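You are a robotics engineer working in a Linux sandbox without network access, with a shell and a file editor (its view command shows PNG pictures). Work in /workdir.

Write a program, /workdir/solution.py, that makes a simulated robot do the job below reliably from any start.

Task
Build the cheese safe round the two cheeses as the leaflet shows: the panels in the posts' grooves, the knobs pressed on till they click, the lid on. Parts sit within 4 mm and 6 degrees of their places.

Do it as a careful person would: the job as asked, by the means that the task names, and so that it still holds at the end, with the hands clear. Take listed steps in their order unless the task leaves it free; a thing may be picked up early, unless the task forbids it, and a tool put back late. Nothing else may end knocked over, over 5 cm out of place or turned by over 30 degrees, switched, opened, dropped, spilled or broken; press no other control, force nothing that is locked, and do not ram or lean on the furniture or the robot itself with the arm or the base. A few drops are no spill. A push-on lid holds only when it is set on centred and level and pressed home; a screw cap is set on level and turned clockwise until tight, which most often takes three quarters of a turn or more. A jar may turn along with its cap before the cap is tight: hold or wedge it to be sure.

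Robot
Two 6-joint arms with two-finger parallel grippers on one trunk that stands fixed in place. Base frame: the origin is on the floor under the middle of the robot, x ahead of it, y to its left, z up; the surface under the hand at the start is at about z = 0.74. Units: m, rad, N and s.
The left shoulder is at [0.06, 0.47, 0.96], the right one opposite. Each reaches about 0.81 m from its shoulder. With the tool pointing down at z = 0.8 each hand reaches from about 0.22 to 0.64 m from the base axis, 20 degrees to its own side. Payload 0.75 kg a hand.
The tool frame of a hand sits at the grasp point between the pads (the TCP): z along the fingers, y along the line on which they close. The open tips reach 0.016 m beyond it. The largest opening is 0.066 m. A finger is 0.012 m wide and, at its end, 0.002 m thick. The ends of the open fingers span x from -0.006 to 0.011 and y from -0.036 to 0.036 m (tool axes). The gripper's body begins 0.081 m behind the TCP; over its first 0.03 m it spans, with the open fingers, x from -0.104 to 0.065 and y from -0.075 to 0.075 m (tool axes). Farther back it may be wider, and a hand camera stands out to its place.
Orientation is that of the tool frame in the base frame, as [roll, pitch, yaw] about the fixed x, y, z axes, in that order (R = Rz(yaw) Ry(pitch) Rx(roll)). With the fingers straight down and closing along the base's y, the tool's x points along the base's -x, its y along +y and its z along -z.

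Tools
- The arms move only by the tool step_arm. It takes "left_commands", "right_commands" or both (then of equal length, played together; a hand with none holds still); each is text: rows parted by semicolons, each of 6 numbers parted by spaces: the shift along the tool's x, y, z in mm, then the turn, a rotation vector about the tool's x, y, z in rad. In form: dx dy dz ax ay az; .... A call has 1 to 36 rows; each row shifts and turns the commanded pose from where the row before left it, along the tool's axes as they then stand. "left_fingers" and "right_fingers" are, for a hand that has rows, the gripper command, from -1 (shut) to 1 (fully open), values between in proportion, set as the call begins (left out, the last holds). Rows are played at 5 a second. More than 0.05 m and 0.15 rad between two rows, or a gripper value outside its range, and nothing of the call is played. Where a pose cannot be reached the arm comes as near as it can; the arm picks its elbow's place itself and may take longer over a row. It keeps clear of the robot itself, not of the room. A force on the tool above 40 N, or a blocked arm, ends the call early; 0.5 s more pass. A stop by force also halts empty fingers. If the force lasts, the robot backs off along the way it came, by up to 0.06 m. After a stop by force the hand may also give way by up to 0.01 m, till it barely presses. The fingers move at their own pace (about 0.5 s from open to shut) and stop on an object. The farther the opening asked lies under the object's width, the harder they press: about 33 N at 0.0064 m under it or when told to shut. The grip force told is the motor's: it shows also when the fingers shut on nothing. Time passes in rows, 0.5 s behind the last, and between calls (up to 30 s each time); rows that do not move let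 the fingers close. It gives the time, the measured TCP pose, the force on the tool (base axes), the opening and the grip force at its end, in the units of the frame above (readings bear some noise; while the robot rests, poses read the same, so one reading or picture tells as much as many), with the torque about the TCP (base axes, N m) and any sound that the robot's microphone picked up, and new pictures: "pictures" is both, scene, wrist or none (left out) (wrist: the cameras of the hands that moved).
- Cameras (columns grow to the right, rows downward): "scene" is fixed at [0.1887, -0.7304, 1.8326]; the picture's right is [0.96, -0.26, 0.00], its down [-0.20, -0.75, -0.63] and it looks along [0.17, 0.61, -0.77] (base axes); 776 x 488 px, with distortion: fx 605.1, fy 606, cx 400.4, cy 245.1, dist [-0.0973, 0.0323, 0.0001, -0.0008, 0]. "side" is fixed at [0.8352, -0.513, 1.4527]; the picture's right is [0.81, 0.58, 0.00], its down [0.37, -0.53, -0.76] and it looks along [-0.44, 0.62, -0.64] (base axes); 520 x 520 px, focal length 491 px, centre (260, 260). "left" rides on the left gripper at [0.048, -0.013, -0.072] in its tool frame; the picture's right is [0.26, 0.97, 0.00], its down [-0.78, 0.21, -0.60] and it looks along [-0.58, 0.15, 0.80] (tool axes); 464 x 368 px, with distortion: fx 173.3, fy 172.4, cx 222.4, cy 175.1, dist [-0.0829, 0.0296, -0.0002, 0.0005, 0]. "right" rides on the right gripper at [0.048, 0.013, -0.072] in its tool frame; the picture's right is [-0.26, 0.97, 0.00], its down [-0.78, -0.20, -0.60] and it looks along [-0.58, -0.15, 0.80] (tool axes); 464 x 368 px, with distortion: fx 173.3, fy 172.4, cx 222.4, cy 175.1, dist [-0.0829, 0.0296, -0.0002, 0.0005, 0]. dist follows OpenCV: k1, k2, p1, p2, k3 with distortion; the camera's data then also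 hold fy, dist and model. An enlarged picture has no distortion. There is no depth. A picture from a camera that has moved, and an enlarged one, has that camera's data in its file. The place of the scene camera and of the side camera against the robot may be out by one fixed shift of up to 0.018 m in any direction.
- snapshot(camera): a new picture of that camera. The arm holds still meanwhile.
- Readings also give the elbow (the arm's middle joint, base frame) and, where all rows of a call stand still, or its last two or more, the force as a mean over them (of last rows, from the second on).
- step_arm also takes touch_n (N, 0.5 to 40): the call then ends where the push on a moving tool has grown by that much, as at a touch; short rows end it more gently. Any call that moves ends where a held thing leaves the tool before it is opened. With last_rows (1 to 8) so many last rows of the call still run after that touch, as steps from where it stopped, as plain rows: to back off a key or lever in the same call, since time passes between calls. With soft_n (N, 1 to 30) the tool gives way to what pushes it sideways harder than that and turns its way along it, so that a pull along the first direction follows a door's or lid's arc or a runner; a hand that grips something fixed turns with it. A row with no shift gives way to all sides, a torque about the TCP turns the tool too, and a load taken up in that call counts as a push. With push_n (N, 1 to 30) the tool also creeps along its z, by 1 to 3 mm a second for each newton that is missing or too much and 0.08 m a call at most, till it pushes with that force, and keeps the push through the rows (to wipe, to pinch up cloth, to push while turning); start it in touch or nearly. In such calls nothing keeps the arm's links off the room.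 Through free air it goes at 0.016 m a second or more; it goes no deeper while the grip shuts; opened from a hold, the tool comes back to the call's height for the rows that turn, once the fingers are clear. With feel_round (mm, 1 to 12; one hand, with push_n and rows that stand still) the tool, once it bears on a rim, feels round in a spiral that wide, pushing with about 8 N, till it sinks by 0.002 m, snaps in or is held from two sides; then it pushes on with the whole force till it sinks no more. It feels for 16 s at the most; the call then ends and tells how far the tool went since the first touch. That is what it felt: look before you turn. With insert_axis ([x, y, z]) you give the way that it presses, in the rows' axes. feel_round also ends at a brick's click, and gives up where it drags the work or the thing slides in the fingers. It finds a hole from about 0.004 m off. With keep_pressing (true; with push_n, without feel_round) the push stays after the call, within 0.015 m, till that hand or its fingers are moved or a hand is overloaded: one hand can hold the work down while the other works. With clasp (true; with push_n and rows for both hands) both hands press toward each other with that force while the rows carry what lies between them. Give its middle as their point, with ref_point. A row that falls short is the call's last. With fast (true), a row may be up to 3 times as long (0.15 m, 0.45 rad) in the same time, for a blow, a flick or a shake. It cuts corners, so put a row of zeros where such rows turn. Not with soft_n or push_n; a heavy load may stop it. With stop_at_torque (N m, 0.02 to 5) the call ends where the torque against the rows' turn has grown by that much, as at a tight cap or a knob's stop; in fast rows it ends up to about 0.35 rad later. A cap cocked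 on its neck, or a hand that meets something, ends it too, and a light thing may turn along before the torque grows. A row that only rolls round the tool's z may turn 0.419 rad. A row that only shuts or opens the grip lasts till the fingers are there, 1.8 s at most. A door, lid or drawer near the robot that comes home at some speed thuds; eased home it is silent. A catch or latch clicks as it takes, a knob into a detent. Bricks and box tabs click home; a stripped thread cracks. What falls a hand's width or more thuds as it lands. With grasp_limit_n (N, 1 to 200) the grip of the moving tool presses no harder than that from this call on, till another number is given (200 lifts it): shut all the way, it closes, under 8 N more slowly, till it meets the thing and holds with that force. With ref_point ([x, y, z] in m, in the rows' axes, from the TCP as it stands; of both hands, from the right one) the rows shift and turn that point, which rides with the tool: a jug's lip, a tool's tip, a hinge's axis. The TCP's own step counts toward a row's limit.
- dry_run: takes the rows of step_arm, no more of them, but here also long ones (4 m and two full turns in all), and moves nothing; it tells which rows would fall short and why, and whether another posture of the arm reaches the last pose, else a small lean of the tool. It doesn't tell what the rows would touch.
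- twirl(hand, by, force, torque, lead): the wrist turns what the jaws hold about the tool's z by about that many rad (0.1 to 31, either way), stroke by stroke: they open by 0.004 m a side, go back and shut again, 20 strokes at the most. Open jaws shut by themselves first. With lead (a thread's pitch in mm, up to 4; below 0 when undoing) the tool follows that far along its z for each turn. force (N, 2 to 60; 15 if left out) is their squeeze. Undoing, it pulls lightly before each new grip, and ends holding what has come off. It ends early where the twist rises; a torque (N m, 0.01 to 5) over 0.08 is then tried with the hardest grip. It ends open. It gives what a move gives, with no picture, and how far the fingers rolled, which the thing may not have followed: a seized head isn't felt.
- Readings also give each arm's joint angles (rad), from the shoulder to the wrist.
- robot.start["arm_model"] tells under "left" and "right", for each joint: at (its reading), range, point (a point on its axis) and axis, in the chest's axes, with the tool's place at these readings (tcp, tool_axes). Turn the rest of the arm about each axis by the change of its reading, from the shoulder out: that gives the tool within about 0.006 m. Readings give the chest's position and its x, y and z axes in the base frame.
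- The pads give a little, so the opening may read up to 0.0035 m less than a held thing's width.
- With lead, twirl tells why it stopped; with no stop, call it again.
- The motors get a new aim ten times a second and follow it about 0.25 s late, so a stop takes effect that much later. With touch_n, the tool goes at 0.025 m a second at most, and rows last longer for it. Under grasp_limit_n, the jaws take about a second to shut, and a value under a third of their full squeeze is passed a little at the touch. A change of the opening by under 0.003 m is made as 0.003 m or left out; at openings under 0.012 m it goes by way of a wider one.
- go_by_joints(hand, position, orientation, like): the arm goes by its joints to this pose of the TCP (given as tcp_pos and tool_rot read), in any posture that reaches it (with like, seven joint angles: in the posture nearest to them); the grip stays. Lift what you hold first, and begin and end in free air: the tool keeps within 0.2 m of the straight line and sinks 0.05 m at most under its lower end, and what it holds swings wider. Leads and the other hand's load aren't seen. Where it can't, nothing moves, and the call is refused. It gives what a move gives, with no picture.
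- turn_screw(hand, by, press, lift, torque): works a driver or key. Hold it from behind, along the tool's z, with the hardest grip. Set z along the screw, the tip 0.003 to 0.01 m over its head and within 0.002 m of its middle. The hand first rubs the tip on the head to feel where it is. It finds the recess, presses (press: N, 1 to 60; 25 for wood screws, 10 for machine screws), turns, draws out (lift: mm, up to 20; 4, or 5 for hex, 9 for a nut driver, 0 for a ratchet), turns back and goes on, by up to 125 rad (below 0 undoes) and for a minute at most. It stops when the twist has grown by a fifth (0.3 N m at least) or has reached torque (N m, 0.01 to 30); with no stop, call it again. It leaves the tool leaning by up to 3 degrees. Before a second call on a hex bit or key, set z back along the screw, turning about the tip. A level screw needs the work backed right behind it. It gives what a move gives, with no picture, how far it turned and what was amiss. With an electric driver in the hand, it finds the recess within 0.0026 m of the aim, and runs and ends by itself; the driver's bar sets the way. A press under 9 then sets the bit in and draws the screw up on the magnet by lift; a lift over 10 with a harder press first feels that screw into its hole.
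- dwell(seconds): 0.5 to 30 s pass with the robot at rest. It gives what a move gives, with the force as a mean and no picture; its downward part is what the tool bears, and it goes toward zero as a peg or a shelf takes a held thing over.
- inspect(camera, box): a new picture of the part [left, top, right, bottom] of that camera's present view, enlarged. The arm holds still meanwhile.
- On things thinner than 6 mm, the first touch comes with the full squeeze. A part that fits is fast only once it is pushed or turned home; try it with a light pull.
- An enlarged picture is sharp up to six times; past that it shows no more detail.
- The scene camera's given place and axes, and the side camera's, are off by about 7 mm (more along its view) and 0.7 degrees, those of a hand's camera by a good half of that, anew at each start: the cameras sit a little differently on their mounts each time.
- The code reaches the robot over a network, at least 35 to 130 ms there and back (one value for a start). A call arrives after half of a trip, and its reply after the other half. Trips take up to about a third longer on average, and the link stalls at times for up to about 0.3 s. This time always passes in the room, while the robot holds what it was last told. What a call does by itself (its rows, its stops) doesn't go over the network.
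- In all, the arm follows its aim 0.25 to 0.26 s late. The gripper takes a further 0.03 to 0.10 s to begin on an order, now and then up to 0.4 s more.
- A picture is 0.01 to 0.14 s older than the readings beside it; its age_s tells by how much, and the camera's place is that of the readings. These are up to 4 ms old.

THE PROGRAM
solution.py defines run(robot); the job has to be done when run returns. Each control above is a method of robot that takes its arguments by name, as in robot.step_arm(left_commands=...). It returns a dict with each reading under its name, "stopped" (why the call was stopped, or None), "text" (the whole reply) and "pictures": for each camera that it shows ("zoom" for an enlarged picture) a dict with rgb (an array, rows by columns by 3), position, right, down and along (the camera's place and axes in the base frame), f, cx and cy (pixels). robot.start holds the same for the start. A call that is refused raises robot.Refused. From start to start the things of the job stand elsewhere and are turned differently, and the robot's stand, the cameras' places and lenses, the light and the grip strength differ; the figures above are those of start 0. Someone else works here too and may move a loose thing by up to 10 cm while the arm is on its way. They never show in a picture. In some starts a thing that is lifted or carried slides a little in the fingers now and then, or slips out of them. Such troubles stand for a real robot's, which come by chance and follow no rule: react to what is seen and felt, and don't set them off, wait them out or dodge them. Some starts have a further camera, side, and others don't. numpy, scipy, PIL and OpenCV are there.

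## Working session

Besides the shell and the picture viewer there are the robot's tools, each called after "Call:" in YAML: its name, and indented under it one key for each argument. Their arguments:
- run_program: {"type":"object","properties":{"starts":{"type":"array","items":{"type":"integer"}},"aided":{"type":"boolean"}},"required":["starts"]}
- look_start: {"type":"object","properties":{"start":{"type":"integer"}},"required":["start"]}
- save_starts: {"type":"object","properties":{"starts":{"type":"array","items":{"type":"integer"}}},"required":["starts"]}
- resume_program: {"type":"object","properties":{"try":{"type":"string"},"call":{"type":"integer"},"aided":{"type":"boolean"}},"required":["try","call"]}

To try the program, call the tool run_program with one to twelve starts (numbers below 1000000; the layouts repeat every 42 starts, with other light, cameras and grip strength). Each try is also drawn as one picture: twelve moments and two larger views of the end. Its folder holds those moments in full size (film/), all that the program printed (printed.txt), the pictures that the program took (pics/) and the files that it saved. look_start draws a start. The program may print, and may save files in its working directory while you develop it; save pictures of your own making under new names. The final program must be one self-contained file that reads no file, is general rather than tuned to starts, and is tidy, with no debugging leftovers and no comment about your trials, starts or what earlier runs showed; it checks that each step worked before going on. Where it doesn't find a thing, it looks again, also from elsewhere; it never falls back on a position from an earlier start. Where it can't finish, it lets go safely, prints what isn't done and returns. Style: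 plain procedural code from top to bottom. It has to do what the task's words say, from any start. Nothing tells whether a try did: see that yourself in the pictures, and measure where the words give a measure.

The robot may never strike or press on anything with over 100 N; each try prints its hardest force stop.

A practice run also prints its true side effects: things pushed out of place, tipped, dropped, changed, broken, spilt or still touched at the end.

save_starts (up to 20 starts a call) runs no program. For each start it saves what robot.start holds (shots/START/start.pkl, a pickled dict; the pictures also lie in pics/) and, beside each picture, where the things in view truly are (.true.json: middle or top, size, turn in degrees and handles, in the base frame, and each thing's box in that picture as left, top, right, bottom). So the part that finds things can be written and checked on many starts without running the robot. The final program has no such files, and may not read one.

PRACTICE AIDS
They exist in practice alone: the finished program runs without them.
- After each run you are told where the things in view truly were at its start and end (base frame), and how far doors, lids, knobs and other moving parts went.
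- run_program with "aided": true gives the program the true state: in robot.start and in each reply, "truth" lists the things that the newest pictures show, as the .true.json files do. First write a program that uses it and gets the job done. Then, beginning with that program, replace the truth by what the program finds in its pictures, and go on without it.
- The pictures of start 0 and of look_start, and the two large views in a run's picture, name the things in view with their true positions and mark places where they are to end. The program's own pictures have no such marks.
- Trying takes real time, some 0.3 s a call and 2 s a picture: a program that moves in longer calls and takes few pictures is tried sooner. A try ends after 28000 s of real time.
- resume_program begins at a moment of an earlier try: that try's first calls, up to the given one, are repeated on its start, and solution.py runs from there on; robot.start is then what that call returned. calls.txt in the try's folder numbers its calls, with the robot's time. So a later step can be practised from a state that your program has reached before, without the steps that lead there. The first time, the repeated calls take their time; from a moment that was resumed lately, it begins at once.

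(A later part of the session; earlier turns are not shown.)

Call:
run_program:
  starts: [1,2,3,4,6,7,8,9]
  aided: true

```text
start 1: the program ran to its end; ended at 2004 s after 1550 calls; force stops 0; side effects: none; picture: runs/018_start1/film.png
truly, at the start (base frame, m): cheese safe base middle [0.553, 0.205, 0.754], turned -84.0 degrees; grooved corner post middle [0.329, 0.484, 0.823], turned -90.0 degrees; grooved corner post middle [0.328, 0.428, 0.823], turned 180.0 degrees; grooved corner post middle [0.328, 0.372, 0.823], turned 180.0 degrees; grooved corner post middle [0.327, 0.317, 0.823], turned 0.0 degrees; gauze panel middle [0.308, -0.023, 0.802], turned -89.0 degrees; gauze panel middle [0.35, -0.022, 0.802], turned -89.0 degrees; gauze panel middle [0.392, -0.021, 0.802], turned -89.0 degrees; gauze panel middle [0.434, -0.021, 0.802], turned -89.0 degrees; small clay saucer middle [0.34, 0.611, 0.75], turned 96.0 degrees; small hard cheese middle [0.319, -0.237, 0.762], turned -37.0 degrees; small clay saucer middle [0.496, 0.698, 0.75], turned -162.0 degrees; small hard cheese middle [0.444, -0.197, 0.762], turned -172.0 degrees; top frame middle [0.551, 0.45, 0.746], turned -98.0 degrees; green safe lid middle [0.59, -0.057, 0.758], turned 88.0 degrees; red corner knob middle [0.403, 0.31, 0.751], turned -136.0 degrees
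truly, at the end (base frame, m): cheese safe base middle [0.471, 0.367, 0.754], turned -90.0 degrees; grooved corner post middle [0.555, 0.281, 0.829], turned 89.0 degrees; grooved corner post middle [0.557, 0.451, 0.829], turned 180.0 degrees; grooved corner post middle [0.386, 0.453, 0.829], turned -91.0 degrees; grooved corner post middle [0.385, 0.282, 0.829], turned 0.0 degrees; gauze panel middle [0.471, 0.452, 0.825], turned -1.0 degrees; gauze panel middle [0.469, 0.281, 0.825], turned 0.0 degrees; gauze panel middle [0.556, 0.367, 0.825], turned -90.0 degrees; gauze panel middle [0.385, 0.368, 0.825], turned -91.0 degrees; small clay saucer middle [0.438, 0.398, 0.76], turned 27.0 degrees; small hard cheese middle [0.501, 0.335, 0.777], turned -88.0 degrees; small clay saucer middle [0.5, 0.336, 0.76], turned 63.0 degrees; small hard cheese middle [0.441, 0.399, 0.777], turned 136.0 degrees; top frame middle [0.471, 0.366, 0.89], turned -91.0 degrees; green safe lid middle [0.471, 0.367, 0.907], turned 89.0 degrees; red corner knob middle [0.557, 0.451, 0.907], turned -135.0 degrees
DONE [True, True, True, True]

start 2: the program ran to its end; ended at 410 s after 253 calls; force stops 0; side effects: none; picture: runs/018_start2/film.png
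truly, at the start (base frame, m): cheese safe base middle [0.494, 0.146, 0.754], turned -80.0 degrees; grooved corner post middle [0.332, 0.519, 0.823], turned -84.0 degrees; grooved corner post middle [0.338, 0.463, 0.823], turned -174.0 degrees; grooved corner post middle [0.344, 0.407, 0.823], turned -174.0 degrees; grooved corner post middle [0.35, 0.352, 0.823], turned 6.0 degrees; gauze panel middle [0.332, -0.078, 0.802], turned -90.0 degrees; gauze panel middle [0.374, -0.078, 0.802], turned -90.0 degrees; gauze panel middle [0.416, -0.078, 0.802], turned -90.0 degrees; gauze panel middle [0.458, -0.078, 0.802], turned -90.0 degrees; small clay saucer middle [0.377, 0.639, 0.75], turned -161.0 degrees; small hard cheese middle [0.425, -0.257, 0.762], turned -100.0 degrees; small clay saucer middle [0.502, 0.639, 0.75], turned -176.0 degrees; small hard cheese middle [0.501, -0.3, 0.762], turned -16.0 degrees; top frame middle [0.562, 0.388, 0.746], turned 4.0 degrees; green safe lid middle [0.586, -0.077, 0.758], turned -7.0 degrees; red corner knob middle [0.338, 0.164, 0.751], turned -149.0 degrees
truly, at the end (base frame, m): cheese safe base middle [0.494, 0.146, 0.754], turned -80.0 degrees; grooved corner post middle [0.332, 0.519, 0.823], turned -84.0 degrees; grooved corner post middle [0.338, 0.463, 0.823], turned -174.0 degrees; grooved corner post middle [0.344, 0.407, 0.823], turned -174.0 degrees; grooved corner post middle [0.35, 0.352, 0.823], turned 6.0 degrees; gauze panel middle [0.332, -0.078, 0.802], turned -90.0 degrees; gauze panel middle [0.374, -0.078, 0.802], turned -90.0 degrees; gauze panel middle [0.416, -0.078, 0.802], turned -90.0 degrees; gauze panel middle [0.458, -0.078, 0.802], turned -90.0 degrees; small clay saucer middle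 [0.458, 0.17, 0.76], turned 98.0 degrees; small hard cheese middle [0.425, -0.257, 0.762], turned -100.0 degrees; small clay saucer middle [0.531, 0.12, 0.76], turned 110.0 degrees; small hard cheese middle [0.501, -0.3, 0.762], turned -16.0 degrees; top frame middle [0.562, 0.388, 0.746], turned 4.0 degrees; green safe lid middle [0.586, -0.077, 0.758], turned -7.0 degrees; red corner knob middle [0.338, 0.164, 0.751], turned -149.0 degrees
EXC ValueError('negative dimensions are not allowed')

start 3: the program ran to its end; ended at 1812 s after 1450 calls; force stops 0; side effects: none; picture: runs/018_start3/film.png
truly, at the start (base frame, m): cheese safe base middle [0.499, 0.095, 0.754], turned -9.0 degrees; grooved corner post middle [0.345, 0.419, 0.823], turned -90.0 degrees; grooved corner post middle [0.345, 0.363, 0.823], turned 180.0 degrees; grooved corner post middle [0.345, 0.307, 0.823], turned 180.0 degrees; grooved corner post middle [0.345, 0.251, 0.823], turned 0.0 degrees; gauze panel middle [0.352, -0.129, 0.802], turned -97.0 degrees; gauze panel middle [0.393, -0.134, 0.802], turned -97.0 degrees; gauze panel middle [0.435, -0.14, 0.802], turned -97.0 degrees; gauze panel middle [0.477, -0.145, 0.802], turned -97.0 degrees; small clay saucer middle [0.347, 0.542, 0.75], turned 150.0 degrees; small hard cheese middle [0.376, -0.412, 0.762], turned 113.0 degrees; small clay saucer middle [0.515, 0.543, 0.75], turned -165.0 degrees; small hard cheese middle [0.478, -0.287, 0.762], turned -99.0 degrees; top frame middle [0.541, 0.362, 0.746], turned -88.0 degrees; green safe lid middle [0.623, -0.242, 0.758], turned -111.0 degrees; red corner knob middle [0.282, 0.272, 0.751], turned 15.0 degrees
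truly, at the end (base frame, m): cheese safe base middle [0.486, 0.346, 0.754], turned 0.0 degrees; grooved corner post middle [0.571, 0.431, 0.829], turned 180.0 degrees; grooved corner post middle [0.571, 0.261, 0.829], turned 91.0 degrees; grooved corner post middle [0.401, 0.432, 0.829], turned -90.0 degrees; grooved corner post middle [0.401, 0.261, 0.829], turned -1.0 degrees; gauze panel middle [0.485, 0.261, 0.825], turned 0.0 degrees; gauze panel middle [0.571, 0.347, 0.825], turned -90.0 degrees; gauze panel middle [0.401, 0.347, 0.825], turned -90.0 degrees; gauze panel middle [0.486, 0.431, 0.825], turned 0.0 degrees; small clay saucer middle [0.516, 0.378, 0.76], turned -28.0 degrees; small hard cheese middle [0.517, 0.378, 0.777], turned 92.0 degrees; small clay saucer middle [0.457, 0.315, 0.76], turned 155.0 degrees; small hard cheese middle [0.455, 0.315, 0.777], turned -101.0 degrees; top frame middle [0.487, 0.346, 0.89], turned -90.0 degrees; green safe lid middle [0.486, 0.347, 0.907], turned -90.0 degrees; red corner knob middle [0.571, 0.261, 0.907], turned -77.0 degrees
DONE [True, True, True, True]

start 4: the program ran to its end; ended at 1289 s after 1095 calls; force stops 0; side effects: none; picture: runs/018_start4/film.png
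truly, at the start (base frame, m): cheese safe base middle [0.485, 0.172, 0.754], turned -91.0 degrees; grooved corner post middle [0.347, 0.518, 0.823], turned -80.0 degrees; grooved corner post middle [0.356, 0.463, 0.823], turned -170.0 degrees; grooved corner post middle [0.366, 0.408, 0.823], turned -170.0 degrees; grooved corner post middle [0.375, 0.353, 0.823], turned 10.0 degrees; gauze panel middle [0.32, -0.122, 0.802], turned -88.0 degrees; gauze panel middle [0.362, -0.121, 0.802], turned -88.0 degrees; gauze panel middle [0.404, -0.119, 0.802], turned -88.0 degrees; gauze panel middle [0.446, -0.117, 0.802], turned -88.0 degrees; small clay saucer middle [0.351, 0.67, 0.75], turned 25.0 degrees; small hard cheese middle [0.439, 0.026, 0.762], turned -4.0 degrees; small clay saucer middle [0.529, 0.57, 0.75], turned 94.0 degrees; small hard cheese middle [0.42, -0.378, 0.762], turned 129.0 degrees; top frame middle [0.556, 0.403, 0.746], turned -88.0 degrees; green safe lid middle [0.633, -0.197, 0.758], turned -1.0 degrees; red corner knob middle [0.33, 0.273, 0.751], turned -97.0 degrees
truly, at the end (base frame, m): cheese safe base middle [0.502, 0.445, 0.754], turned -81.0 degrees; grooved corner post middle [0.6, 0.374, 0.829], turned 99.0 degrees; grooved corner post middle [0.573, 0.542, 0.829], turned -171.0 degrees; grooved corner post middle [0.405, 0.516, 0.829], turned -80.0 degrees; grooved corner post middle [0.432, 0.348, 0.829], turned 9.0 degrees; gauze panel middle [0.489, 0.529, 0.825], turned 9.0 degrees; gauze panel middle [0.516, 0.361, 0.825], turned 9.0 degrees; gauze panel middle [0.586, 0.459, 0.825], turned -81.0 degrees; gauze panel middle [0.419, 0.431, 0.825], turned -81.0 degrees; small clay saucer middle [0.466, 0.47,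 0.76], turned -14.0 degrees; small hard cheese middle [0.54, 0.419, 0.777], turned 76.0 degrees; small clay saucer middle [0.536, 0.418, 0.76], turned 52.0 degrees; small hard cheese middle [0.465, 0.471, 0.777], turned 147.0 degrees; top frame middle [0.351, 0.674, 0.746], turned -91.0 degrees; green safe lid middle [0.633, -0.197, 0.758], turned -1.0 degrees; red corner knob middle [0.33, 0.273, 0.751], turned -97.0 degrees
EXC Trouble('no way to bring a frame into place')

start 6: the program ran to its end; ended at 1674 s after 1284 calls; force stops 0; side effects: none; picture: runs/018_start6/film.png
truly, at the start (base frame, m): cheese safe base middle [0.524, 0.152, 0.754], turned 93.0 degrees; grooved corner post middle [0.327, 0.514, 0.823], turned -88.0 degrees; grooved corner post middle [0.329, 0.458, 0.823], turned -178.0 degrees; grooved corner post middle [0.33, 0.402, 0.823], turned -178.0 degrees; grooved corner post middle [0.332, 0.346, 0.823], turned 2.0 degrees; gauze panel middle [0.329, -0.124, 0.802], turned -76.0 degrees; gauze panel middle [0.37, -0.113, 0.802], turned -76.0 degrees; gauze panel middle [0.411, -0.103, 0.802], turned -76.0 degrees; gauze panel middle [0.451, -0.092, 0.802], turned -76.0 degrees; small clay saucer middle [0.448, 0.611, 0.75], turned 22.0 degrees; small hard cheese middle [0.402, -0.333, 0.762], turned -133.0 degrees; small clay saucer middle [0.334, 0.703, 0.75], turned 103.0 degrees; small hard cheese middle [0.701, -0.246, 0.762], turned 94.0 degrees; top frame middle [0.501, 0.393, 0.746], turned -88.0 degrees; green safe lid middle [0.58, -0.078, 0.758], turned -90.0 degrees; red corner knob middle [0.327, 0.18, 0.751], turned -125.0 degrees
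truly, at the end (base frame, m): cheese safe base middle [0.485, 0.418, 0.754], turned 92.0 degrees; grooved corner post middle [0.566, 0.506, 0.829], turned -178.0 degrees; grooved corner post middle [0.573, 0.336, 0.829], turned 93.0 degrees; grooved corner post middle [0.397, 0.5, 0.829], turned -87.0 degrees; grooved corner post middle [0.403, 0.33, 0.829], turned 2.0 degrees; gauze panel middle [0.482, 0.503, 0.825], turned 2.0 degrees; gauze panel middle [0.488, 0.333, 0.825], turned 2.0 degrees; gauze panel middle [0.569, 0.422, 0.825], turned -88.0 degrees; gauze panel middle [0.4, 0.415, 0.825], turned -88.0 degrees; small clay saucer middle [0.515, 0.388, 0.76], turned -66.0 degrees; small hard cheese middle [0.517, 0.388, 0.777], turned -121.0 degrees; small clay saucer middle [0.453, 0.448, 0.76], turned 73.0 degrees; top frame middle [0.486, 0.418, 0.89], turned -88.0 degrees; green safe lid middle [0.485, 0.418, 0.907], turned -88.0 degrees; red corner knob middle [0.397, 0.5, 0.907], turned -71.0 degrees; red corner knob middle [0.403, 0.33, 0.907], turned 155.0 degrees
DONE [True, True, True, True]

start 7: the program ran to its end; ended at 1395 s after 1142 calls; force stops 0; side effects: none; picture: runs/018_start7/film.png
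truly, at the start (base frame, m): cheese safe base middle [0.494, 0.181, 0.754], turned -98.0 degrees; grooved corner post middle [0.367, 0.541, 0.823], turned -84.0 degrees; grooved corner post middle [0.373, 0.486, 0.823], turned -174.0 degrees; grooved corner post middle [0.379, 0.43, 0.823], turned -174.0 degrees; grooved corner post middle [0.385, 0.375, 0.823], turned 6.0 degrees; gauze panel middle [0.321, -0.038, 0.802], turned -92.0 degrees; gauze panel middle [0.363, -0.04, 0.802], turned -92.0 degrees; gauze panel middle [0.405, -0.041, 0.802], turned -92.0 degrees; gauze panel middle [0.447, -0.043, 0.802], turned -92.0 degrees; small clay saucer middle [0.354, 0.659, 0.75], turned 4.0 degrees; small hard cheese middle [0.621, -0.156, 0.762], turned 55.0 degrees; small clay saucer middle [0.47, 0.688, 0.75], turned 135.0 degrees; small hard cheese middle [0.466, -0.315, 0.762], turned -65.0 degrees; top frame middle [0.538, 0.459, 0.746], turned -92.0 degrees; green safe lid middle [0.58, -0.028, 0.758], turned -90.0 degrees; red corner knob middle [0.297, 0.221, 0.751], turned -92.0 degrees
truly, at the end (base frame, m): cheese safe base middle [0.53, 0.362, 0.754], turned -84.0 degrees; grooved corner post middle [0.606, 0.455, 0.829], turned -174.0 degrees; grooved corner post middle [0.623, 0.286, 0.829], turned 95.0 degrees; grooved corner post middle [0.437, 0.439, 0.829], turned -84.0 degrees; grooved corner post middle [0.454, 0.269, 0.829], turned 5.0 degrees; gauze panel middle [0.522, 0.447, 0.825], turned 5.0 degrees; gauze panel middle [0.538, 0.277, 0.825], turned 6.0 degrees; gauze panel middle [0.446, 0.355, 0.825], turned -84.0 degrees; gauze panel middle [0.615, 0.37, 0.825], turned -84.0 degrees; small clay saucer middle [0.495, 0.39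, 0.76], turned -82.0 degrees; small hard cheese middle [0.564, 0.334, 0.777], turned 91.0 degrees; small clay saucer middle [0.564, 0.335, 0.76], turned 93.0 degrees; small hard cheese middle [0.496, 0.389, 0.777], turned -87.0 degrees; top frame middle [0.512, 0.605, 0.746], turned -83.0 degrees; green safe lid middle [0.58, -0.028, 0.758], turned -90.0 degrees; red corner knob middle [0.503, 0.604, 0.751], turned -32.0 degrees
EXC Trouble('no way to bring a frame into place')

start 8: the program ran to its end; ended at 1972 s after 1528 calls; force stops 0; side effects: none; picture: runs/018_start8/film.png
truly, at the start (base frame, m): cheese safe base middle [0.49, 0.137, 0.754], turned -91.0 degrees; grooved corner post middle [0.354, 0.489, 0.823], turned -95.0 degrees; grooved corner post middle [0.348, 0.433, 0.823], turned 175.0 degrees; grooved corner post middle [0.343, 0.377, 0.823], turned 175.0 degrees; grooved corner post middle [0.338, 0.322, 0.823], turned -5.0 degrees; gauze panel middle [0.318, -0.103, 0.802], turned -94.0 degrees; gauze panel middle [0.36, -0.105, 0.802], turned -94.0 degrees; gauze panel middle [0.402, -0.108, 0.802], turned -94.0 degrees; gauze panel middle [0.444, -0.111, 0.802], turned -94.0 degrees; small clay saucer middle [0.452, 0.707, 0.75], turned -33.0 degrees; small hard cheese middle [0.331, -0.307, 0.762], turned 85.0 degrees; small clay saucer middle [0.638, 0.617, 0.75], turned 112.0 degrees; small hard cheese middle [0.468, -0.335, 0.762], turned -13.0 degrees; top frame middle [0.546, 0.388, 0.746], turned -86.0 degrees; green safe lid middle [0.633, -0.102, 0.758], turned -1.0 degrees; red corner knob middle [0.36, 0.161, 0.751], turned -92.0 degrees
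truly, at the end (base frame, m): cheese safe base middle [0.491, 0.432, 0.754], turned -95.0 degrees; grooved corner post middle [0.584, 0.509, 0.829], turned 175.0 degrees; grooved corner post middle [0.398, 0.355, 0.829], turned -7.0 degrees; grooved corner post middle [0.415, 0.525, 0.829], turned -95.0 degrees; grooved corner post middle [0.568, 0.339, 0.829], turned 85.0 degrees; gauze panel middle [0.5, 0.517, 0.825], turned -5.0 degrees; gauze panel middle [0.483, 0.347, 0.825], turned -5.0 degrees; gauze panel middle [0.576, 0.424, 0.825], turned 84.0 degrees; gauze panel middle [0.407, 0.44, 0.825], turned -96.0 degrees; small clay saucer middle [0.518, 0.398, 0.76], turned -126.0 degrees; small hard cheese middle [0.462, 0.466, 0.777], turned -152.0 degrees; small clay saucer middle [0.463, 0.465, 0.76], turned 157.0 degrees; small hard cheese middle [0.519, 0.397, 0.777], turned 84.0 degrees; top frame middle [0.491, 0.432, 0.89], turned -95.0 degrees; green safe lid middle [0.49, 0.432, 0.907], turned 85.0 degrees; red corner knob middle [0.399, 0.356, 0.907], turned -57.0 degrees
DONE [True, True, True, True]

start 9: the program ran to its end; ended at 1700 s after 1394 calls; force stops 0; side effects: none; picture: runs/018_start9/film.png
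truly, at the start (base frame, m): cheese safe base middle [0.474, 0.161, 0.754], turned -90.0 degrees; grooved corner post middle [0.378, 0.473, 0.823], turned -95.0 degrees; grooved corner post middle [0.373, 0.417, 0.823], turned 175.0 degrees; grooved corner post middle [0.368, 0.362, 0.823], turned 175.0 degrees; grooved corner post middle [0.363, 0.306, 0.823], turned -5.0 degrees; gauze panel middle [0.343, -0.094, 0.802], turned -88.0 degrees; gauze panel middle [0.385, -0.092, 0.802], turned -88.0 degrees; gauze panel middle [0.427, -0.091, 0.802], turned -88.0 degrees; gauze panel middle [0.469, -0.09, 0.802], turned -88.0 degrees; small clay saucer middle [0.36, 0.669, 0.75], turned -118.0 degrees; small hard cheese middle [0.344, -0.264, 0.762], turned 146.0 degrees; small clay saucer middle [0.472, 0.581, 0.75], turned -163.0 degrees; small hard cheese middle [0.528, -0.28, 0.762], turned 46.0 degrees; top frame middle [0.579, 0.398, 0.746], turned -92.0 degrees; green safe lid middle [0.591, -0.046, 0.758], turned 101.0 degrees; red corner knob middle [0.341, 0.251, 0.751], turned -91.0 degrees
truly, at the end (base frame, m): cheese safe base middle [0.511, 0.348, 0.754], turned -96.0 degrees; grooved corner post middle [0.604, 0.425, 0.829], turned 174.0 degrees; grooved corner post middle [0.587, 0.256, 0.829], turned 84.0 degrees; grooved corner post middle [0.435, 0.441, 0.829], turned -96.0 degrees; grooved corner post middle [0.418, 0.272, 0.829], turned -6.0 degrees; gauze panel middle [0.519, 0.433, 0.825], turned -6.0 degrees; gauze panel middle [0.502, 0.264, 0.825], turned -6.0 degrees; gauze panel middle [0.596, 0.34, 0.825], turned -96.0 degrees; gauze panel middle [0.427, 0.357, 0.825], turned -96.0 degrees; small clay saucer middle [0.485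, 0.382, 0.76], turned -153.0 degrees; small hard cheese middle [0.484, 0.382, 0.777], turned 110.0 degrees; small clay saucer middle [0.538, 0.315, 0.76], turned 137.0 degrees; small hard cheese middle [0.541, 0.315, 0.777], turned 90.0 degrees; top frame middle [0.512, 0.348, 0.89], turned 174.0 degrees; green safe lid middle [0.511, 0.347, 0.907], turned 84.0 degrees; red corner knob middle [0.587, 0.255, 0.907], turned 130.0 degrees
DONE [True, True, True, True]
```

```bash
cd /workdir; for s in 1 2 3 4 6 7 8 9; do echo "== $s"; grep -h "PRINT\|STOCK\|FOUND\| ! " runs/018_start$s/log.txt | cut -c1-200 | head -30; done; tail -25 runs/018_start2/log.txt | cut -c1-200
```

```text
== 1
 149  284    ! step_arm stopped in row 7 (left hand): the held thing left the tool; the commanded pose is now the measured one | stopped in row 7 (left hand): the held thing left the tool; the command
 150  288 PRINT Trying again: the left arm was stopped: stopped in row 7 (left hand): the held thing left the tool.
 151  289 PRINT Trying again: the saucer has slipped out of the hand.
 173  329   FOUND saucer [496.2 642.8 739. ] lean 0
 188  346    ! step_arm stopped in row 7 (left hand): the held thing left the tool; the commanded pose is now the measured one | stopped in row 7 (left hand): the held thing left the tool; the command
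 190  350 PRINT Trying again: the saucer has slipped out of the hand.
 212  390   FOUND saucer [497.1 643.1 739.1] lean 0
 232  411    ! step_arm stopped in row 12 (left hand): the held thing left the tool; the commanded pose is now the measured one | stopped in row 12 (left hand): the held thing left the tool; the comma
 233  416 PRINT Trying again: the left arm was stopped: stopped in row 12 (left hand): the held thing left the tool.
 234  417 PRINT Trying again: the saucer has slipped out of the hand.
 256  457   FOUND saucer [557.2 499.1 740.8] lean 0
1257 1672    ! step_arm None | heard: snap
1316 1736    ! step_arm None | heard: snap
1372 1796    ! step_arm None | heard: snap
1434 1860    ! step_arm None | heard: snap
1474 1908 PRINT Trying again: the lid met something on its way down.
1550 2004 PRINT DONE [True, True, True, True]
== 2
 144  272    ! step_arm stopped in row 10 (left hand): the held thing left the tool; the commanded pose is now the measured one | stopped in row 10 (left hand): the held thing left the tool; the comma
 145  276 PRINT Trying again: the left arm was stopped: stopped in row 10 (left hand): the held thing left the tool.
 146  277 PRINT Trying again: the saucer has slipped out of the hand.
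 166  316   FOUND saucer [528.2 607.9 739.5] lean 0
 253  410 PRINT EXC ValueError('negative dimensions are not allowed')
== 3
1174 1494    ! step_arm None | heard: snap
1233 1555    ! step_arm None | heard: snap
1291 1613    ! step_arm None | heard: snap
1356 1682    ! step_arm None | heard: snap
1450 1812 PRINT DONE [True, True, True, True]
== 4
1063 1281 PRINT Trying again: no way to bring a frame into place.
1067 1281 PRINT Trying again: no way to bring a frame into place.
1071 1281 PRINT Trying again: no way to bring a frame into place.
1075 1281 PRINT Trying again: no way to bring a frame into place.
1079 1281 PRINT Trying again: no way to bring a frame into place.
1083 1281 PRINT Trying again: no way to bring a frame into place.
1087 1281 PRINT Trying again: no way to bring a frame into place.
1091 1281 PRINT Trying again: no way to bring a frame into place.
1095 1281 PRINT EXC Trouble('no way to bring a frame into place')
== 6
1014 1346    ! step_arm None | heard: snap
1068 1402    ! step_arm None | heard: snap
1125 1467    ! step_arm None | heard: snap
1188 1533    ! step_arm None | heard: snap
1284 1674 PRINT DONE [True, True, True, True]
== 7
 723  958 PRINT Trying again: the post does not go into its place.
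1110 1382 PRINT Trying again: no way to bring a frame into place.
1114 1382 PRINT Trying again: no way to bring a frame into place.
1118 1382 PRINT Trying again: no way to bring a frame into place.
1122 1382 PRINT Trying again: no way to bring a frame into place.
1126 1382 PRINT Trying again: no way to bring a frame into place.
1130 1382 PRINT Trying again: no way to bring a frame into place.
1134 1382 PRINT Trying again: no way to bring a frame into place.
1138 1382 PRINT Trying again: no way to bring a frame into place.
1142 1382 PRINT EXC Trouble('no way to bring a frame into place')
== 8
 345  536    ! step_arm stopped in row 9 (right hand): the held thing left the tool; the commanded pose is now the measured one | heard: thud / stopped in row 9 (right hand): the held thing left the t
 346  540 PRINT Trying again: the right arm was stopped: stopped in row 9 (right hand): the held thing left the tool.
 347  541 PRINT Trying again: the cheese has slipped out of the hand.
 370  585   FOUND cheese [ 479.4 -331.   740.4] lean 0
 751 1042 PRINT Trying again: the post does not go into its place.
1195 1572    ! step_arm None | heard: snap
1257 1637    ! step_arm None | heard: snap
1316 1701    ! step_arm None | heard: snap
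1330 1726   STOCK moved [('knob', array([ 530.6, -207.6,  739.5]))]
1330 1726 PRINT Trying again: the knob has moved.
1425 1835    ! step_arm None | heard: snap
1528 1972 PRINT DONE [True, True, True, True]
== 9
1108 1374    ! step_arm None | heard: snap
1172 1437    ! step_arm None | heard: snap
1233 1499    ! step_arm None | heard: snap
1292 1570    ! step_arm None | heard: snap
1394 1700 PRINT DONE [True, True, True, True]
    build_in(kind)
    ~~~~~~~~^^^^^^
  File "solution.py", line 2107, in build_in
    make_room(kind)
    ~~~~~~~~~^^^^^^
  File "solution.py", line 2021, in make_room
    move_base(keep_off)
    ~~~~~~~~~^^^^^^^^^^
  File "solution.py", line 1991, in move_base
    cost, way, spot = plan_site(base, frame, keep_off, 0.009)
                      ~~~~~~~~~^^^^^^^^^^^^^^^^^^^^^^^^^^^^^^
  File "solution.py", line 1530, in plan_site
    taken = swept(way)
  File "solution.py", line 1445, in swept
    return [(make_shape([np.r_[apply(A, outline), apply(B, outline)] / MM], gap=1000), np.eye(4))
             ~~~~~~~~~~^^^^^^^^^^^^^^^^^^^^^^^^^^^^^^^^^^^^^^^^^^^^^^^^^^^^^^^^^^^^^^
  File "solution.py", line 156, in make_shape
    planes.append(np.r_[faces, np.tile((0, 0, 0, -1e4), (FACES - len(faces), 1))])
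                               ~~~~~~~^^^^^^^^^^^^^^^^^^^^^^^^^^^^^^^^^^^^^^^^^^
    c = c.reshape(-1, n).repeat(nrep, 0)
ValueError: negative dimensions are not allowed

 253  410 PRINT EXC ValueError('negative dimensions are not allowed')
 253  410 ===== end cpu 59 wall 399
```

```bash
cd /workdir && cat dev/src/70_plan.py
```

```text
# ---------------------------------------------------------------- planning grasps
# Per kind, in mm: where the pads take it, how many like ways round it can be taken, its width there, the opening
# to come with, how far above its seat it starts to enter it, how high it is brought, and the points that enter.

PAD = shift(x=2.5 * MM, z=6 * MM)
BACK, LIFT = 0.05, 0.034
TILTS = [(a, 0) for a in (0, 15, -15, 30, -30, 42, -42, 52)] + [(a, 0.2) for a in (8, 22, 36, 47, 60)]
HANDLING = dict(
    base=dict(at=(0, 88.2, 23), ways=4, width=23, opening=40, entry=0, rise=3),
    saucer=dict(at=(0, 33.2, 19.5), ways=18, width=3.6, opening=15, entry=4, rise=34, ends=circle(30, 0, n=4)),
    cheese=dict(at=(0, 0, 31), ways=18, width=47.5, opening=66, entry=0, rise=38, ends=circle(22, 0, n=4)),
    post=dict(at=(0, 0, 100), ways=4, width=25.5, opening=40, entry=17, rise=34, ends=square(10, -17)),
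    panel=dict(at=(0, 0, 106), ways=2, width=6, opening=22, entry=116, rise=152, ends=square(78, 0, half_y=3)),
    frame=dict(at=(0, 85, 12.5), ways=4, width=29.5, opening=46, entry=23, rise=40, ends=square(85, 0)),
    knob=dict(at=(0, 0, 15), ways=18, width=21, opening=38, entry=11, rise=30, ends=circle(8, 0, n=4)),
    lid=dict(at=(0, 0, 29), ways=16, width=24, opening=42, entry=8, rise=42, ends=square(68, 0)))
SYMMETRY = dict(base=1, saucer=18, cheese=18, post=1, panel=2, frame=4, knob=18, lid=4)


def size_of(thing, key):
    return HANDLING[thing['kind']][key] * MM


def turns(n):
    return [pose(rz(2 * np.pi * k / n)) for k in range(n)]


@functools.cache
def grasps_of(kind):
    """Tool poses in a thing's own frame for taking it, each with its cost: the plain and upright ones are cheapest."""
    how, grasps = HANDLING[kind], []
    at = pose(rx(-0.29 if kind == 'saucer' else 0), np.array(how['at']) * MM)
    ways = [(turn, 0) for turn in turns(how['ways'])]
    if how['ways'] > 4:
        ways += [(turn @ pose(rz(np.pi / how['ways'])), 0.3) for turn, _ in ways]
    if kind in ('panel', 'base'):
        ways += [(turn @ shift(x=x), 0.3) for turn, _ in ways for x in (-0.025, 0.025)]
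    for (degrees, odd), (turn, extra) in itertools.product(TILTS, ways):
        tilt = np.radians(degrees)
        grasps += [(turn @ at @ downward((0, 0, 0), yaw, tilt) @ inv(PAD), 1.6 * tilt ** 2 + 0.15 * (tilt < 0) + odd + extra)
                   for yaw in ((0, np.pi) if how['at'][1] else (0,))]
    if kind in ('knob', 'cheese'):
        grasps += [(shift(z=1.5 * MM) @ grasp @ shift(z=-6 * MM), cost + 0.8) for grasp, cost in grasps if grasp[2, 2] > -0.8]
    points, own = hand_points(how['opening'] * MM), solids([(SHAPE[kind], np.eye(4))])
    return sorted((pair for pair in grasps if clearance(apply(pair[0], points), own) > 1.5 * MM), key=lambda pair: pair[1])


def strain(q):
    """How unwelcome a posture is: stretched out, near a joint's end or with the forearm rolled far."""
    over = np.array([0.8 - q[2], 0.55 - q[4], abs(q[3]) - 1.0, abs(q[5]) - 2.3, q[2] - 2.35, q[1] - 0.9])
    return float(np.maximum(over, 0) @ (2.5, 2, 0.4, 0.7, 1, 1) + 0.03 * abs(q[5]))


def stance_of(hand, thing, rise, among=None, slack=0.0):
    """A function that tells what it costs to take or leave the thing with the tool at a pose (infinite: no way).

    The tool also has to get BACK from there with open fingers, and rise with the thing.  It has to keep clear of
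    the (shape, pose) pairs among: all other things if left out, nothing at all if empty.  With slack the joints may
    go that far beyond their working range, and the hand may come closer to things.
    """
    points = hand_points(size_of(thing, 'opening'))
    margin = np.interp(-points[:, 2], (-0.012, 0.01, 0.06), (0.001, 0.003, 0.005)) * (0.25 if slack else 1)
    among = shapes_of(all_but(group_of(thing))) if among is None else among
    scene, known = solids(among + list(ROOM.values())), {}

    def cost(T):
        key = tuple(np.round(T[:3].ravel(), 4))
        if key not in known:
            poses = [T, T @ shift(z=-BACK), shift(z=rise) @ T]
            postures = [joints_for(hand, P, slack) for P in poses]
            room = 0 if any(q is None for q in postures) else 4
            for P in poses if among else []:
                if room >= 1:
                    room = min(room, (distances(apply(P, points), scene) / margin).min())
            if among and room >= 1:
                room = min(room, clearance(apply(links(hand, postures[0])[1], FOREARM['points']), scene) / 0.006)
            known[key] = np.inf if room < 1 else max(map(strain, postures)) + np.interp(room, (1, 1.7, 4), (1.4, 0.7, 0))
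        return known[key]
    return cost


def like_poses(thing, seats):
    return [seat @ turn for seat in seats for turn in turns(SYMMETRY[thing['kind']])]


def best_grasp(thing, taking, start, leaving=None, seats=()):
    """The cost of the cheapest grasp to take the thing at the pose start and leave it in one of the seats, and that grasp."""
    goals, best = like_poses(thing, seats), (np.inf, None)
    for grasp, cost in grasps_of(thing['kind']):
        cost += 0.6 * sum(np.abs(grasp - failed).max() < 0.4 for failed in thing['failed'])
        if cost < best[0]:
            cost += taking(start @ grasp)
        if cost < best[0] and goals:
            cost += min(leaving(goal @ grasp) for goal in goals)
        if cost < best[0]:
            best = cost, grasp
    return best


def plan_carry(hand, thing, seats=(), rise=None, among=None):
    leaving = stance_of(hand, thing, rise or size_of(thing, 'rise'), among)
    return best_grasp(thing, stance_of(hand, thing, LIFT, among), thing['pose'], leaving, seats)


def table_spots(inset, step, among, gap):
    """Places at least inset within the ground that the things stood on at first, and gap from the shapes among.

    Gives the places and their distances from those shapes.
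    """
    spots = np.array([(x, y, TABLE) for x in np.arange(0.26, 0.74, step) for y in np.arange(-0.4, 0.8, step)])
    spots = spots[(spots[:, :2] @ LINK['ground'][:, :2].T + LINK['ground'][:, 2]).max(1) < -inset]
    room = distances(spots + (0, 0, 6 * MM), solids(among), gap + 0.06)
    return spots[room > gap], room[room > gap]


def plan_set_down(hand, thing, seats=(), among=None, keep_off=(), later=None):
    """A free spot to which a hand takes the thing, so that the left hand can take it on from there to a seat.

    By then the shapes later stand round it.  Gives the cost, the first hand's grasp and the spot.
    """
    among = shapes_of(all_but([thing])) if among is None else among
    first = stance_of(hand, thing, LIFT, among)
    second, last = (stance_of('left', thing, rise, later or among) for rise in (LIFT, size_of(thing, 'rise')))
    half = np.abs(SHAPE[thing['kind']]['corners'][:, :2]).max()
    spots, room = table_spots(0.6 * half - 0.018, 0.012, among + list(keep_off), half + 0.01)
    stretch = sum(np.maximum(0, np.abs(norm((spots - SHOULDER[h])[:, :2]) - 0.38) - 0.1) ** 2 for h in {hand, 'left'})
    edge = np.maximum(0, (spots[:, :2] @ LINK['ground'][:, :2].T + LINK['ground'][:, 2]).max(1) + half + 0.01)
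    liking = 10 * stretch + 8 * np.maximum(0, half + 0.05 - room) + 15 * edge + 0.2 * norm(spots - thing['pose'][:3, 3])
    best, tried = (np.inf, None, None), []
    for k in np.argsort(liking) if best_grasp(thing, first, thing['pose'])[1] is not None else []:
        if len(tried) >= (300 if best[0] > 3.5 else 15):
            break
        if stretch[k] < 0.085 and all(norm(spots[k] - other) > 0.016 for other in tried):
            tried.append(spots[k])
            T = pose(rz(0), spots[k])
            cost, grasp = best_grasp(thing, first, thing['pose'], first, [T])
            cost += 15 * edge[k] + 8 * max(0, half + 0.03 - room[k])
            if cost < best[0]:
                cost += best_grasp(thing, second, T, last, seats)[0]
            if cost < best[0]:
                best = cost, grasp, T
    return best


def plan_handover(giver, thing, seats):
    """How one hand takes a panel by an upper corner and passes it to the other, which sets it into a seat.

    Gives the cost, both grasps and the panel's pose at the meeting.
    """
    taker, opening = OTHER[giver], size_of(thing, 'opening')
    taking, leaving = stance_of(giver, thing, LIFT), stance_of(taker, thing, size_of(thing, 'rise'))
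    firsts = [(turn @ shift(x=-0.062, z=0.104) @ downward((0, 0, 0), yaw, tilt * np.cos(yaw)) @ inv(PAD), 0.2 * tilt)
              for turn in turns(2) for yaw in (0, np.pi) for tilt in np.radians([35, 45, 55, 65, 75])]
    firsts = [(g, cost + taking(thing['pose'] @ g)) for g, cost in firsts]
    seconds = [(g, cost + min(leaving(goal @ g) for goal in like_poses(thing, seats))) for g, cost in grasps_of('panel')]
    meetings = [pose(rz(yaw) @ ry(pitch), (x, y, 0.95)) @ turn for x in (0.27, 0.36) for y in (-0.07, 0, 0.07, 0.14)
                for yaw in np.radians([70, 90, 110]) for pitch in (-0.3, 0, 0.3) for turn in turns(2)]
    scene, points = solids(shapes_of(all_but([thing])) + list(ROOM.values())), hand_points(opening)
    best, stances = (np.inf, None, None, None), {hand: stance_of(hand, thing, 0.0, []) for hand in HANDS}
    for (first, a), (second, b) in sorted(itertools.product(firsts, seconds), key=lambda pair: pair[0][1] + pair[1][1]):
        if a + b >= best[0]:
            break
        hand_at = lambda T: solids(finger_shapes(T, opening) + [(PALM, T)])
        gap = min(clearance(apply(second @ shift(z=-back), points), hand_at(first)) for back in (0, BACK / 2, BACK))
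        for T in meetings if gap > 0.012 else []:
            cost = a + b + 40 * (0.03 - gap) + stances[giver](T @ first) + stances[taker](T @ second)
            if cost < best[0] and clearance(apply(T, np.r_[SHAPE['panel']['points'], apply(first, points)]), scene) > 0.025:
                best = cost, first, second, T
    return best


# ---------------------------------------------------------------- the safe's seats, and where to build it

SEATS = dict(
    saucer=[shift(a * MM, a * MM, 10 * MM) for a in (31, -31)],
    cheese=[shift(a * MM, a * MM, 15 * MM) for a in (31, -31)],
    post=[turn @ shift(-85 * MM, -85 * MM, 28 * MM) for turn in turns(4)],
    panel=[turn @ shift(0, 85 * MM, 28 * MM) for turn in turns(4)],
    frame=[shift(z=144 * MM)],
    knob=[turn @ shift(85 * MM, 85 * MM, 156 * MM) for turn in turns(4)],
    lid=[shift(z=148 * MM)])
PASSING_PLACE = make_shape(drums([(52, 0), (52, 20)]), gap=50)
WHOLE_SAFE = make_shape([block((-100, -100, 0), (100, 100, 178))], gap=50)


def swept(poses, margin=0.0):
    """The space that the base or the frame takes up on its way through the poses."""
    outline = block((-0.1 - margin, -0.1 - margin, 0), (0.1 + margin, 0.1 + margin, 0.028))
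    return [(make_shape([np.r_[apply(A, outline), apply(B, outline)] / MM], gap=1000), np.eye(4))
            for A, B in zip(poses, poses[1:] or poses)]


def gap_between(things, items):
    scene = solids(items)
    return min([clearance(apply(T, shape['points']), scene) for shape, T in shapes_of(things)] + [0.03])


def reach_cost(site):
    """What it costs the left arm to reach the seats of posts and panels with the base at the site."""
    posts, total = [(SHAPE['post'], site @ seat) for seat in SEATS['post']], 0
    for thing, among in ((new_thing('post'), []), (new_thing('panel'), posts)):
        stance = stance_of('left', thing, size_of(thing, 'rise'), among)
        total += sum(min(6, best_grasp(thing, stance, site @ seat)[0]) for seat in SEATS[thing['kind']])
    return total


def outline_of(things):
    """Points round the things, seen from above."""
    rings = [flat[ConvexHull(flat).vertices] for flat in (corners_of([thing])[:, :2] for thing in things)]
    return np.concatenate([np.linspace(a, b, int(norm(a - b) / 0.006) + 2) for ring in rings for a, b in zip(ring, np.roll(ring, 1, 0))])


def side_gaps(points, A, B):
    """How near the base's sides come to each point while it slides from one pose to another."""
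    share = np.linspace(0, 1, int(norm(A[:2, 3] - B[:2, 3]) / 0.012) + 2)[:, None]
    yaw = yaw_of(A) + share * yaw_of(inv(A) @ B)
    x, y = np.moveaxis(points - (A[:2, 3] + share * (B[:2, 3] - A[:2, 3]))[:, None], 2, 0)
    return np.maximum(np.abs(x * np.cos(yaw) + y * np.sin(yaw)), np.abs(y * np.cos(yaw) - x * np.sin(yaw))).min(0) - 0.1


def brushes(points, way, gap=0.009, start=None):
    """Whether the base, sliding through these poses, comes within gap of a point, and closer than it stands at the start."""
    start = way[0] if start is None else start
    least = np.minimum(gap, side_gaps(points, start, start) - 0.002)
    return any((side_gaps(points, A, B) < least).any() for A, B in zip(way, way[1:]))


def taking_cost(thing, among=None):
    return min(plan_carry(hand, thing, among=among)[0] for hand in HANDS)


def plan_site(base, frame, keep_off, gap, odd_turns=()):
    """How the base slides, gap clear of what stays, to where the left arm reaches it best.

    Where no site is within reach at one go, the base goes as far left as it can, to make room for the frame.
    Gives the cost, the poses that the base passes and the frame's spot meanwhile.
    """
    small = [t for t in THINGS if t['on'] is None and t['kind'] in ROUND]
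    movable = [t for t in small if plan_carry('left', t)[0] < 3]
    shut_in = [t for t in small if taking_cost(t) > 3]
    staying = [t for t in all_but(movable + [base, frame]) if t['on'] is None]
    rack, start, border = next(t for t in THINGS if t['kind'] == 'post_rack'), base['pose'], outline_of(staying)
    square = (yaw_of(inv(start) @ rack['pose']) + np.pi / 4) % (np.pi / 2) - np.pi / 4
    rotations = [rz(yaw_of(start) + turn) for turn in (0, square, *odd_turns)]
    distance = lambda T: norm(T[:2, 3] - SHOULDER['left'][:2])
    outside = lambda T: (LINK['ground'] @ np.r_[T[:2, 3], 1]).max()
    chores = lambda blocks: sum(1.0 if t['kind'] == 'saucer' else 0.4 for t in movable if blocks(t))

    def places(inset, step, least):
        options = [pose(R, spot) for spot in table_spots(inset, step, shapes_of(staying) + keep_off, 0.1)[0] for R in rotations]
        return [T for T in options if side_gaps(border, T, T).min() > least]

    def site_cost(T):
        cost = reach_cost(T) if distance(T) < 0.58 else 6
        return cost + 2 * norm(T[:2, 3] - start[:2, 3]) if cost < 6 else 14 - 20 * min(T[1, 3] - LINK['middle'], 0.24) + 3 * distance(T)

    spots = [(15 * max(0, outside(T) + 0.05) + distance(T) + chores(lambda t: gap_between([t], [(SHAPE['frame'], T)]) < 0.012), T)
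             for T in places(-0.03, 0.02, gap + 0.009) if distance(T) < 0.66]
    spots = sorted(spots + [(0, frame['pose'])], key=lambda entry: entry[0])
    sites = [(site_cost(T), T) for T in places(0.03, 0.015, gap + 0.007) if T[1, 3] > LINK['middle'] + 0.14 and distance(T) < 0.64]
    stops = [T for T in places(0.03, 0.007, gap) if not brushes(border, [start, T], gap)]
    best = np.inf, [], frame['pose']
    for cost, site in sorted(sites, key=lambda entry: entry[0]):
        if cost > best[0]:
            break
        length = lambda T: norm(T[:2, 3] - start[:2, 3]) + norm(T[:2, 3] - site[:2, 3])
        ways = [[start, site]] + [[start, stop, site] for stop in sorted(stops, key=length)[:600]]
        way = next((way for way in ways if not brushes(border, way[-2:], gap, start)), None)
        if way:
            cost += 0.3 * len(way) + chores(lambda t: brushes(outline_of([t]), way))
            for thing in shut_in:
                among = shapes_of(all_but([thing, frame] + group_of(base))) + [(SHAPE['base'], site)]
                cost += min(8, max(0, taking_cost(thing, among) - 1.5))
            taken = swept(way)
            for effort, spot in spots:
                if cost + effort < best[0] and gap_between([new_thing('frame', spot)], taken) > gap + 0.016:
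                    best = cost + effort, way, spot
    return best


def plan_slide(base, site):
    """The grasp on the base's wall with which the left hand draws it to the site."""
    stance, ahead = stance_of('left', base, 0.003), unit(site[:2, 3] - base['pose'][:2, 3])
    best = np.inf, None
    for grasp, cost in grasps_of('base'):
        leading = unit((base['pose'] @ grasp)[:2, 3] - base['pose'][:2, 3]) @ ahead
        cost += 1.5 * (1 - leading ** 2) + 0.3 * (1 - leading)
        if cost < best[0]:
            cost += max(stance(between(base['pose'], site, share) @ grasp) for share in np.linspace(0, 1, 6))
        if cost < best[0]:
            best = cost, grasp
    if best[1] is None:
        raise Trouble('the base cannot be slid')
    return best[1]
```

```bash
cd /workdir && cat dev/lg.sh; W=150 bash dev/lg.sh 018_start1 55 300
```

```text
#!/bin/bash
# lg.sh RUN fromcall tocall [v]
awk -v a=${2:-0} -v b=${3:-99999} '($1+0>=a && $1+0<=b && $1 ~ /^[0-9]+$/) || /Error|Trouble:|Refused/' /workdir/runs/$1/log.txt | if [ -z "$4" ]; then grep -v '  fit \|  settle\| find '; else cat; fi | cut -c1-${W:-190} | sed 's/  */ /g'
 55 111 cal left 12 misfit 0.7
 101 198 cal right 11 misfit 0.7
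 125 248 ===== saucer cpu 25 wall 218
 125 248 approach left saucer [496.3 695.4 739. ] tilt 17
 139 277 lower 0.0 [ 1.3 -0.8 -0.2 2.4 1.2 5.6] F [-10.6 -3.9 4. ]
 143 281 closed 3.2 29.9
 148 284 grip moved 2.4 w 3.2
 148 284 set_into left
 148 284 ===== set cpu 26 wall 243
 149 284 ! step_arm stopped in row 7 (left hand): the held thing left the tool; the commanded pose is now the measured one | stopped in row 7 (lef
 150 288 PRINT Trying again: the left arm was stopped: stopped in row 7 (left hand): the held thing left the tool.
 150 288 ===== recover cpu 26 wall 245
 151 289 PRINT Trying again: the saucer has slipped out of the hand.
 151 289 ===== recover cpu 26 wall 246
 155 289 find_again saucer
 173 329 FOUND saucer [496.2 642.8 739. ] lean 0
 173 329 ===== saucer cpu 28 wall 274
 173 329 approach left saucer [496.2 642.8 739. ] tilt 17
 185 344 lower 0.0 [ 0.7 -0.1 -0.2 1.7 -0.6 1.9] F [-9.2 -1.3 4.6]
 187 346 closed 3.4 30.1
 188 346 ! step_arm stopped in row 7 (left hand): the held thing left the tool; the commanded pose is now the measured one | stopped in row 7 (lef
 190 350 PRINT Trying again: the saucer has slipped out of the hand.
 190 350 ===== recover cpu 29 wall 289
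 194 350 find_again saucer
 212 390 FOUND saucer [497.1 643.1 739.1] lean 0
 212 390 ===== saucer cpu 30 wall 315
 212 390 approach left saucer [497.1 643.1 739.1] tilt 17
 224 405 lower 0.0 [ 0.1 0.3 0.8 -0.5 6.1 0.3] F [-8. -2. 3.8]
 226 408 closed 3.4 29.6
 231 411 grip moved 1.7 w 3.4
 231 411 set_into left
 231 411 ===== set cpu 31 wall 332
 232 411 ! step_arm stopped in row 12 (left hand): the held thing left the tool; the commanded pose is now the measured one | stopped in row 12 (l
 233 416 PRINT Trying again: the left arm was stopped: stopped in row 12 (left hand): the held thing left the tool.
 233 416 ===== recover cpu 32 wall 336
 234 417 PRINT Trying again: the saucer has slipped out of the hand.
 234 417 ===== recover cpu 32 wall 336
 238 417 find_again saucer
 256 457 FOUND saucer [557.2 499.1 740.8] lean 0
 256 457 ===== saucer cpu 33 wall 365
 256 457 approach left saucer [557.2 499.1 740.8] tilt 17
 269 474 lower 0.0 [-0.2 0.8 -0.6 0.5 -1. -5.6] F [-7.5 0.5 3.6]
 271 476 closed 4.3 29.7
 276 479 grip moved 3.3 w 2.3
 276 479 set_into left
 276 479 ===== set cpu 34 wall 385
 281 487 grip moved 0.5 w 2.3
 287 491 grip moved 0.7 w 2.3
 290 494 lower 0.0 [-0.5 0.6 -0.2 0.6 -1.9 -2.2] F [-12.7 10.6 1.9]
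 298 501 seated saucer [ 0.3 -0.4 -0. -0. -0. -0. ]
 298 501 ===== saucer cpu 37 wall 411
 298 501 approach left saucer [340.4 610. 739.2] tilt 17
```

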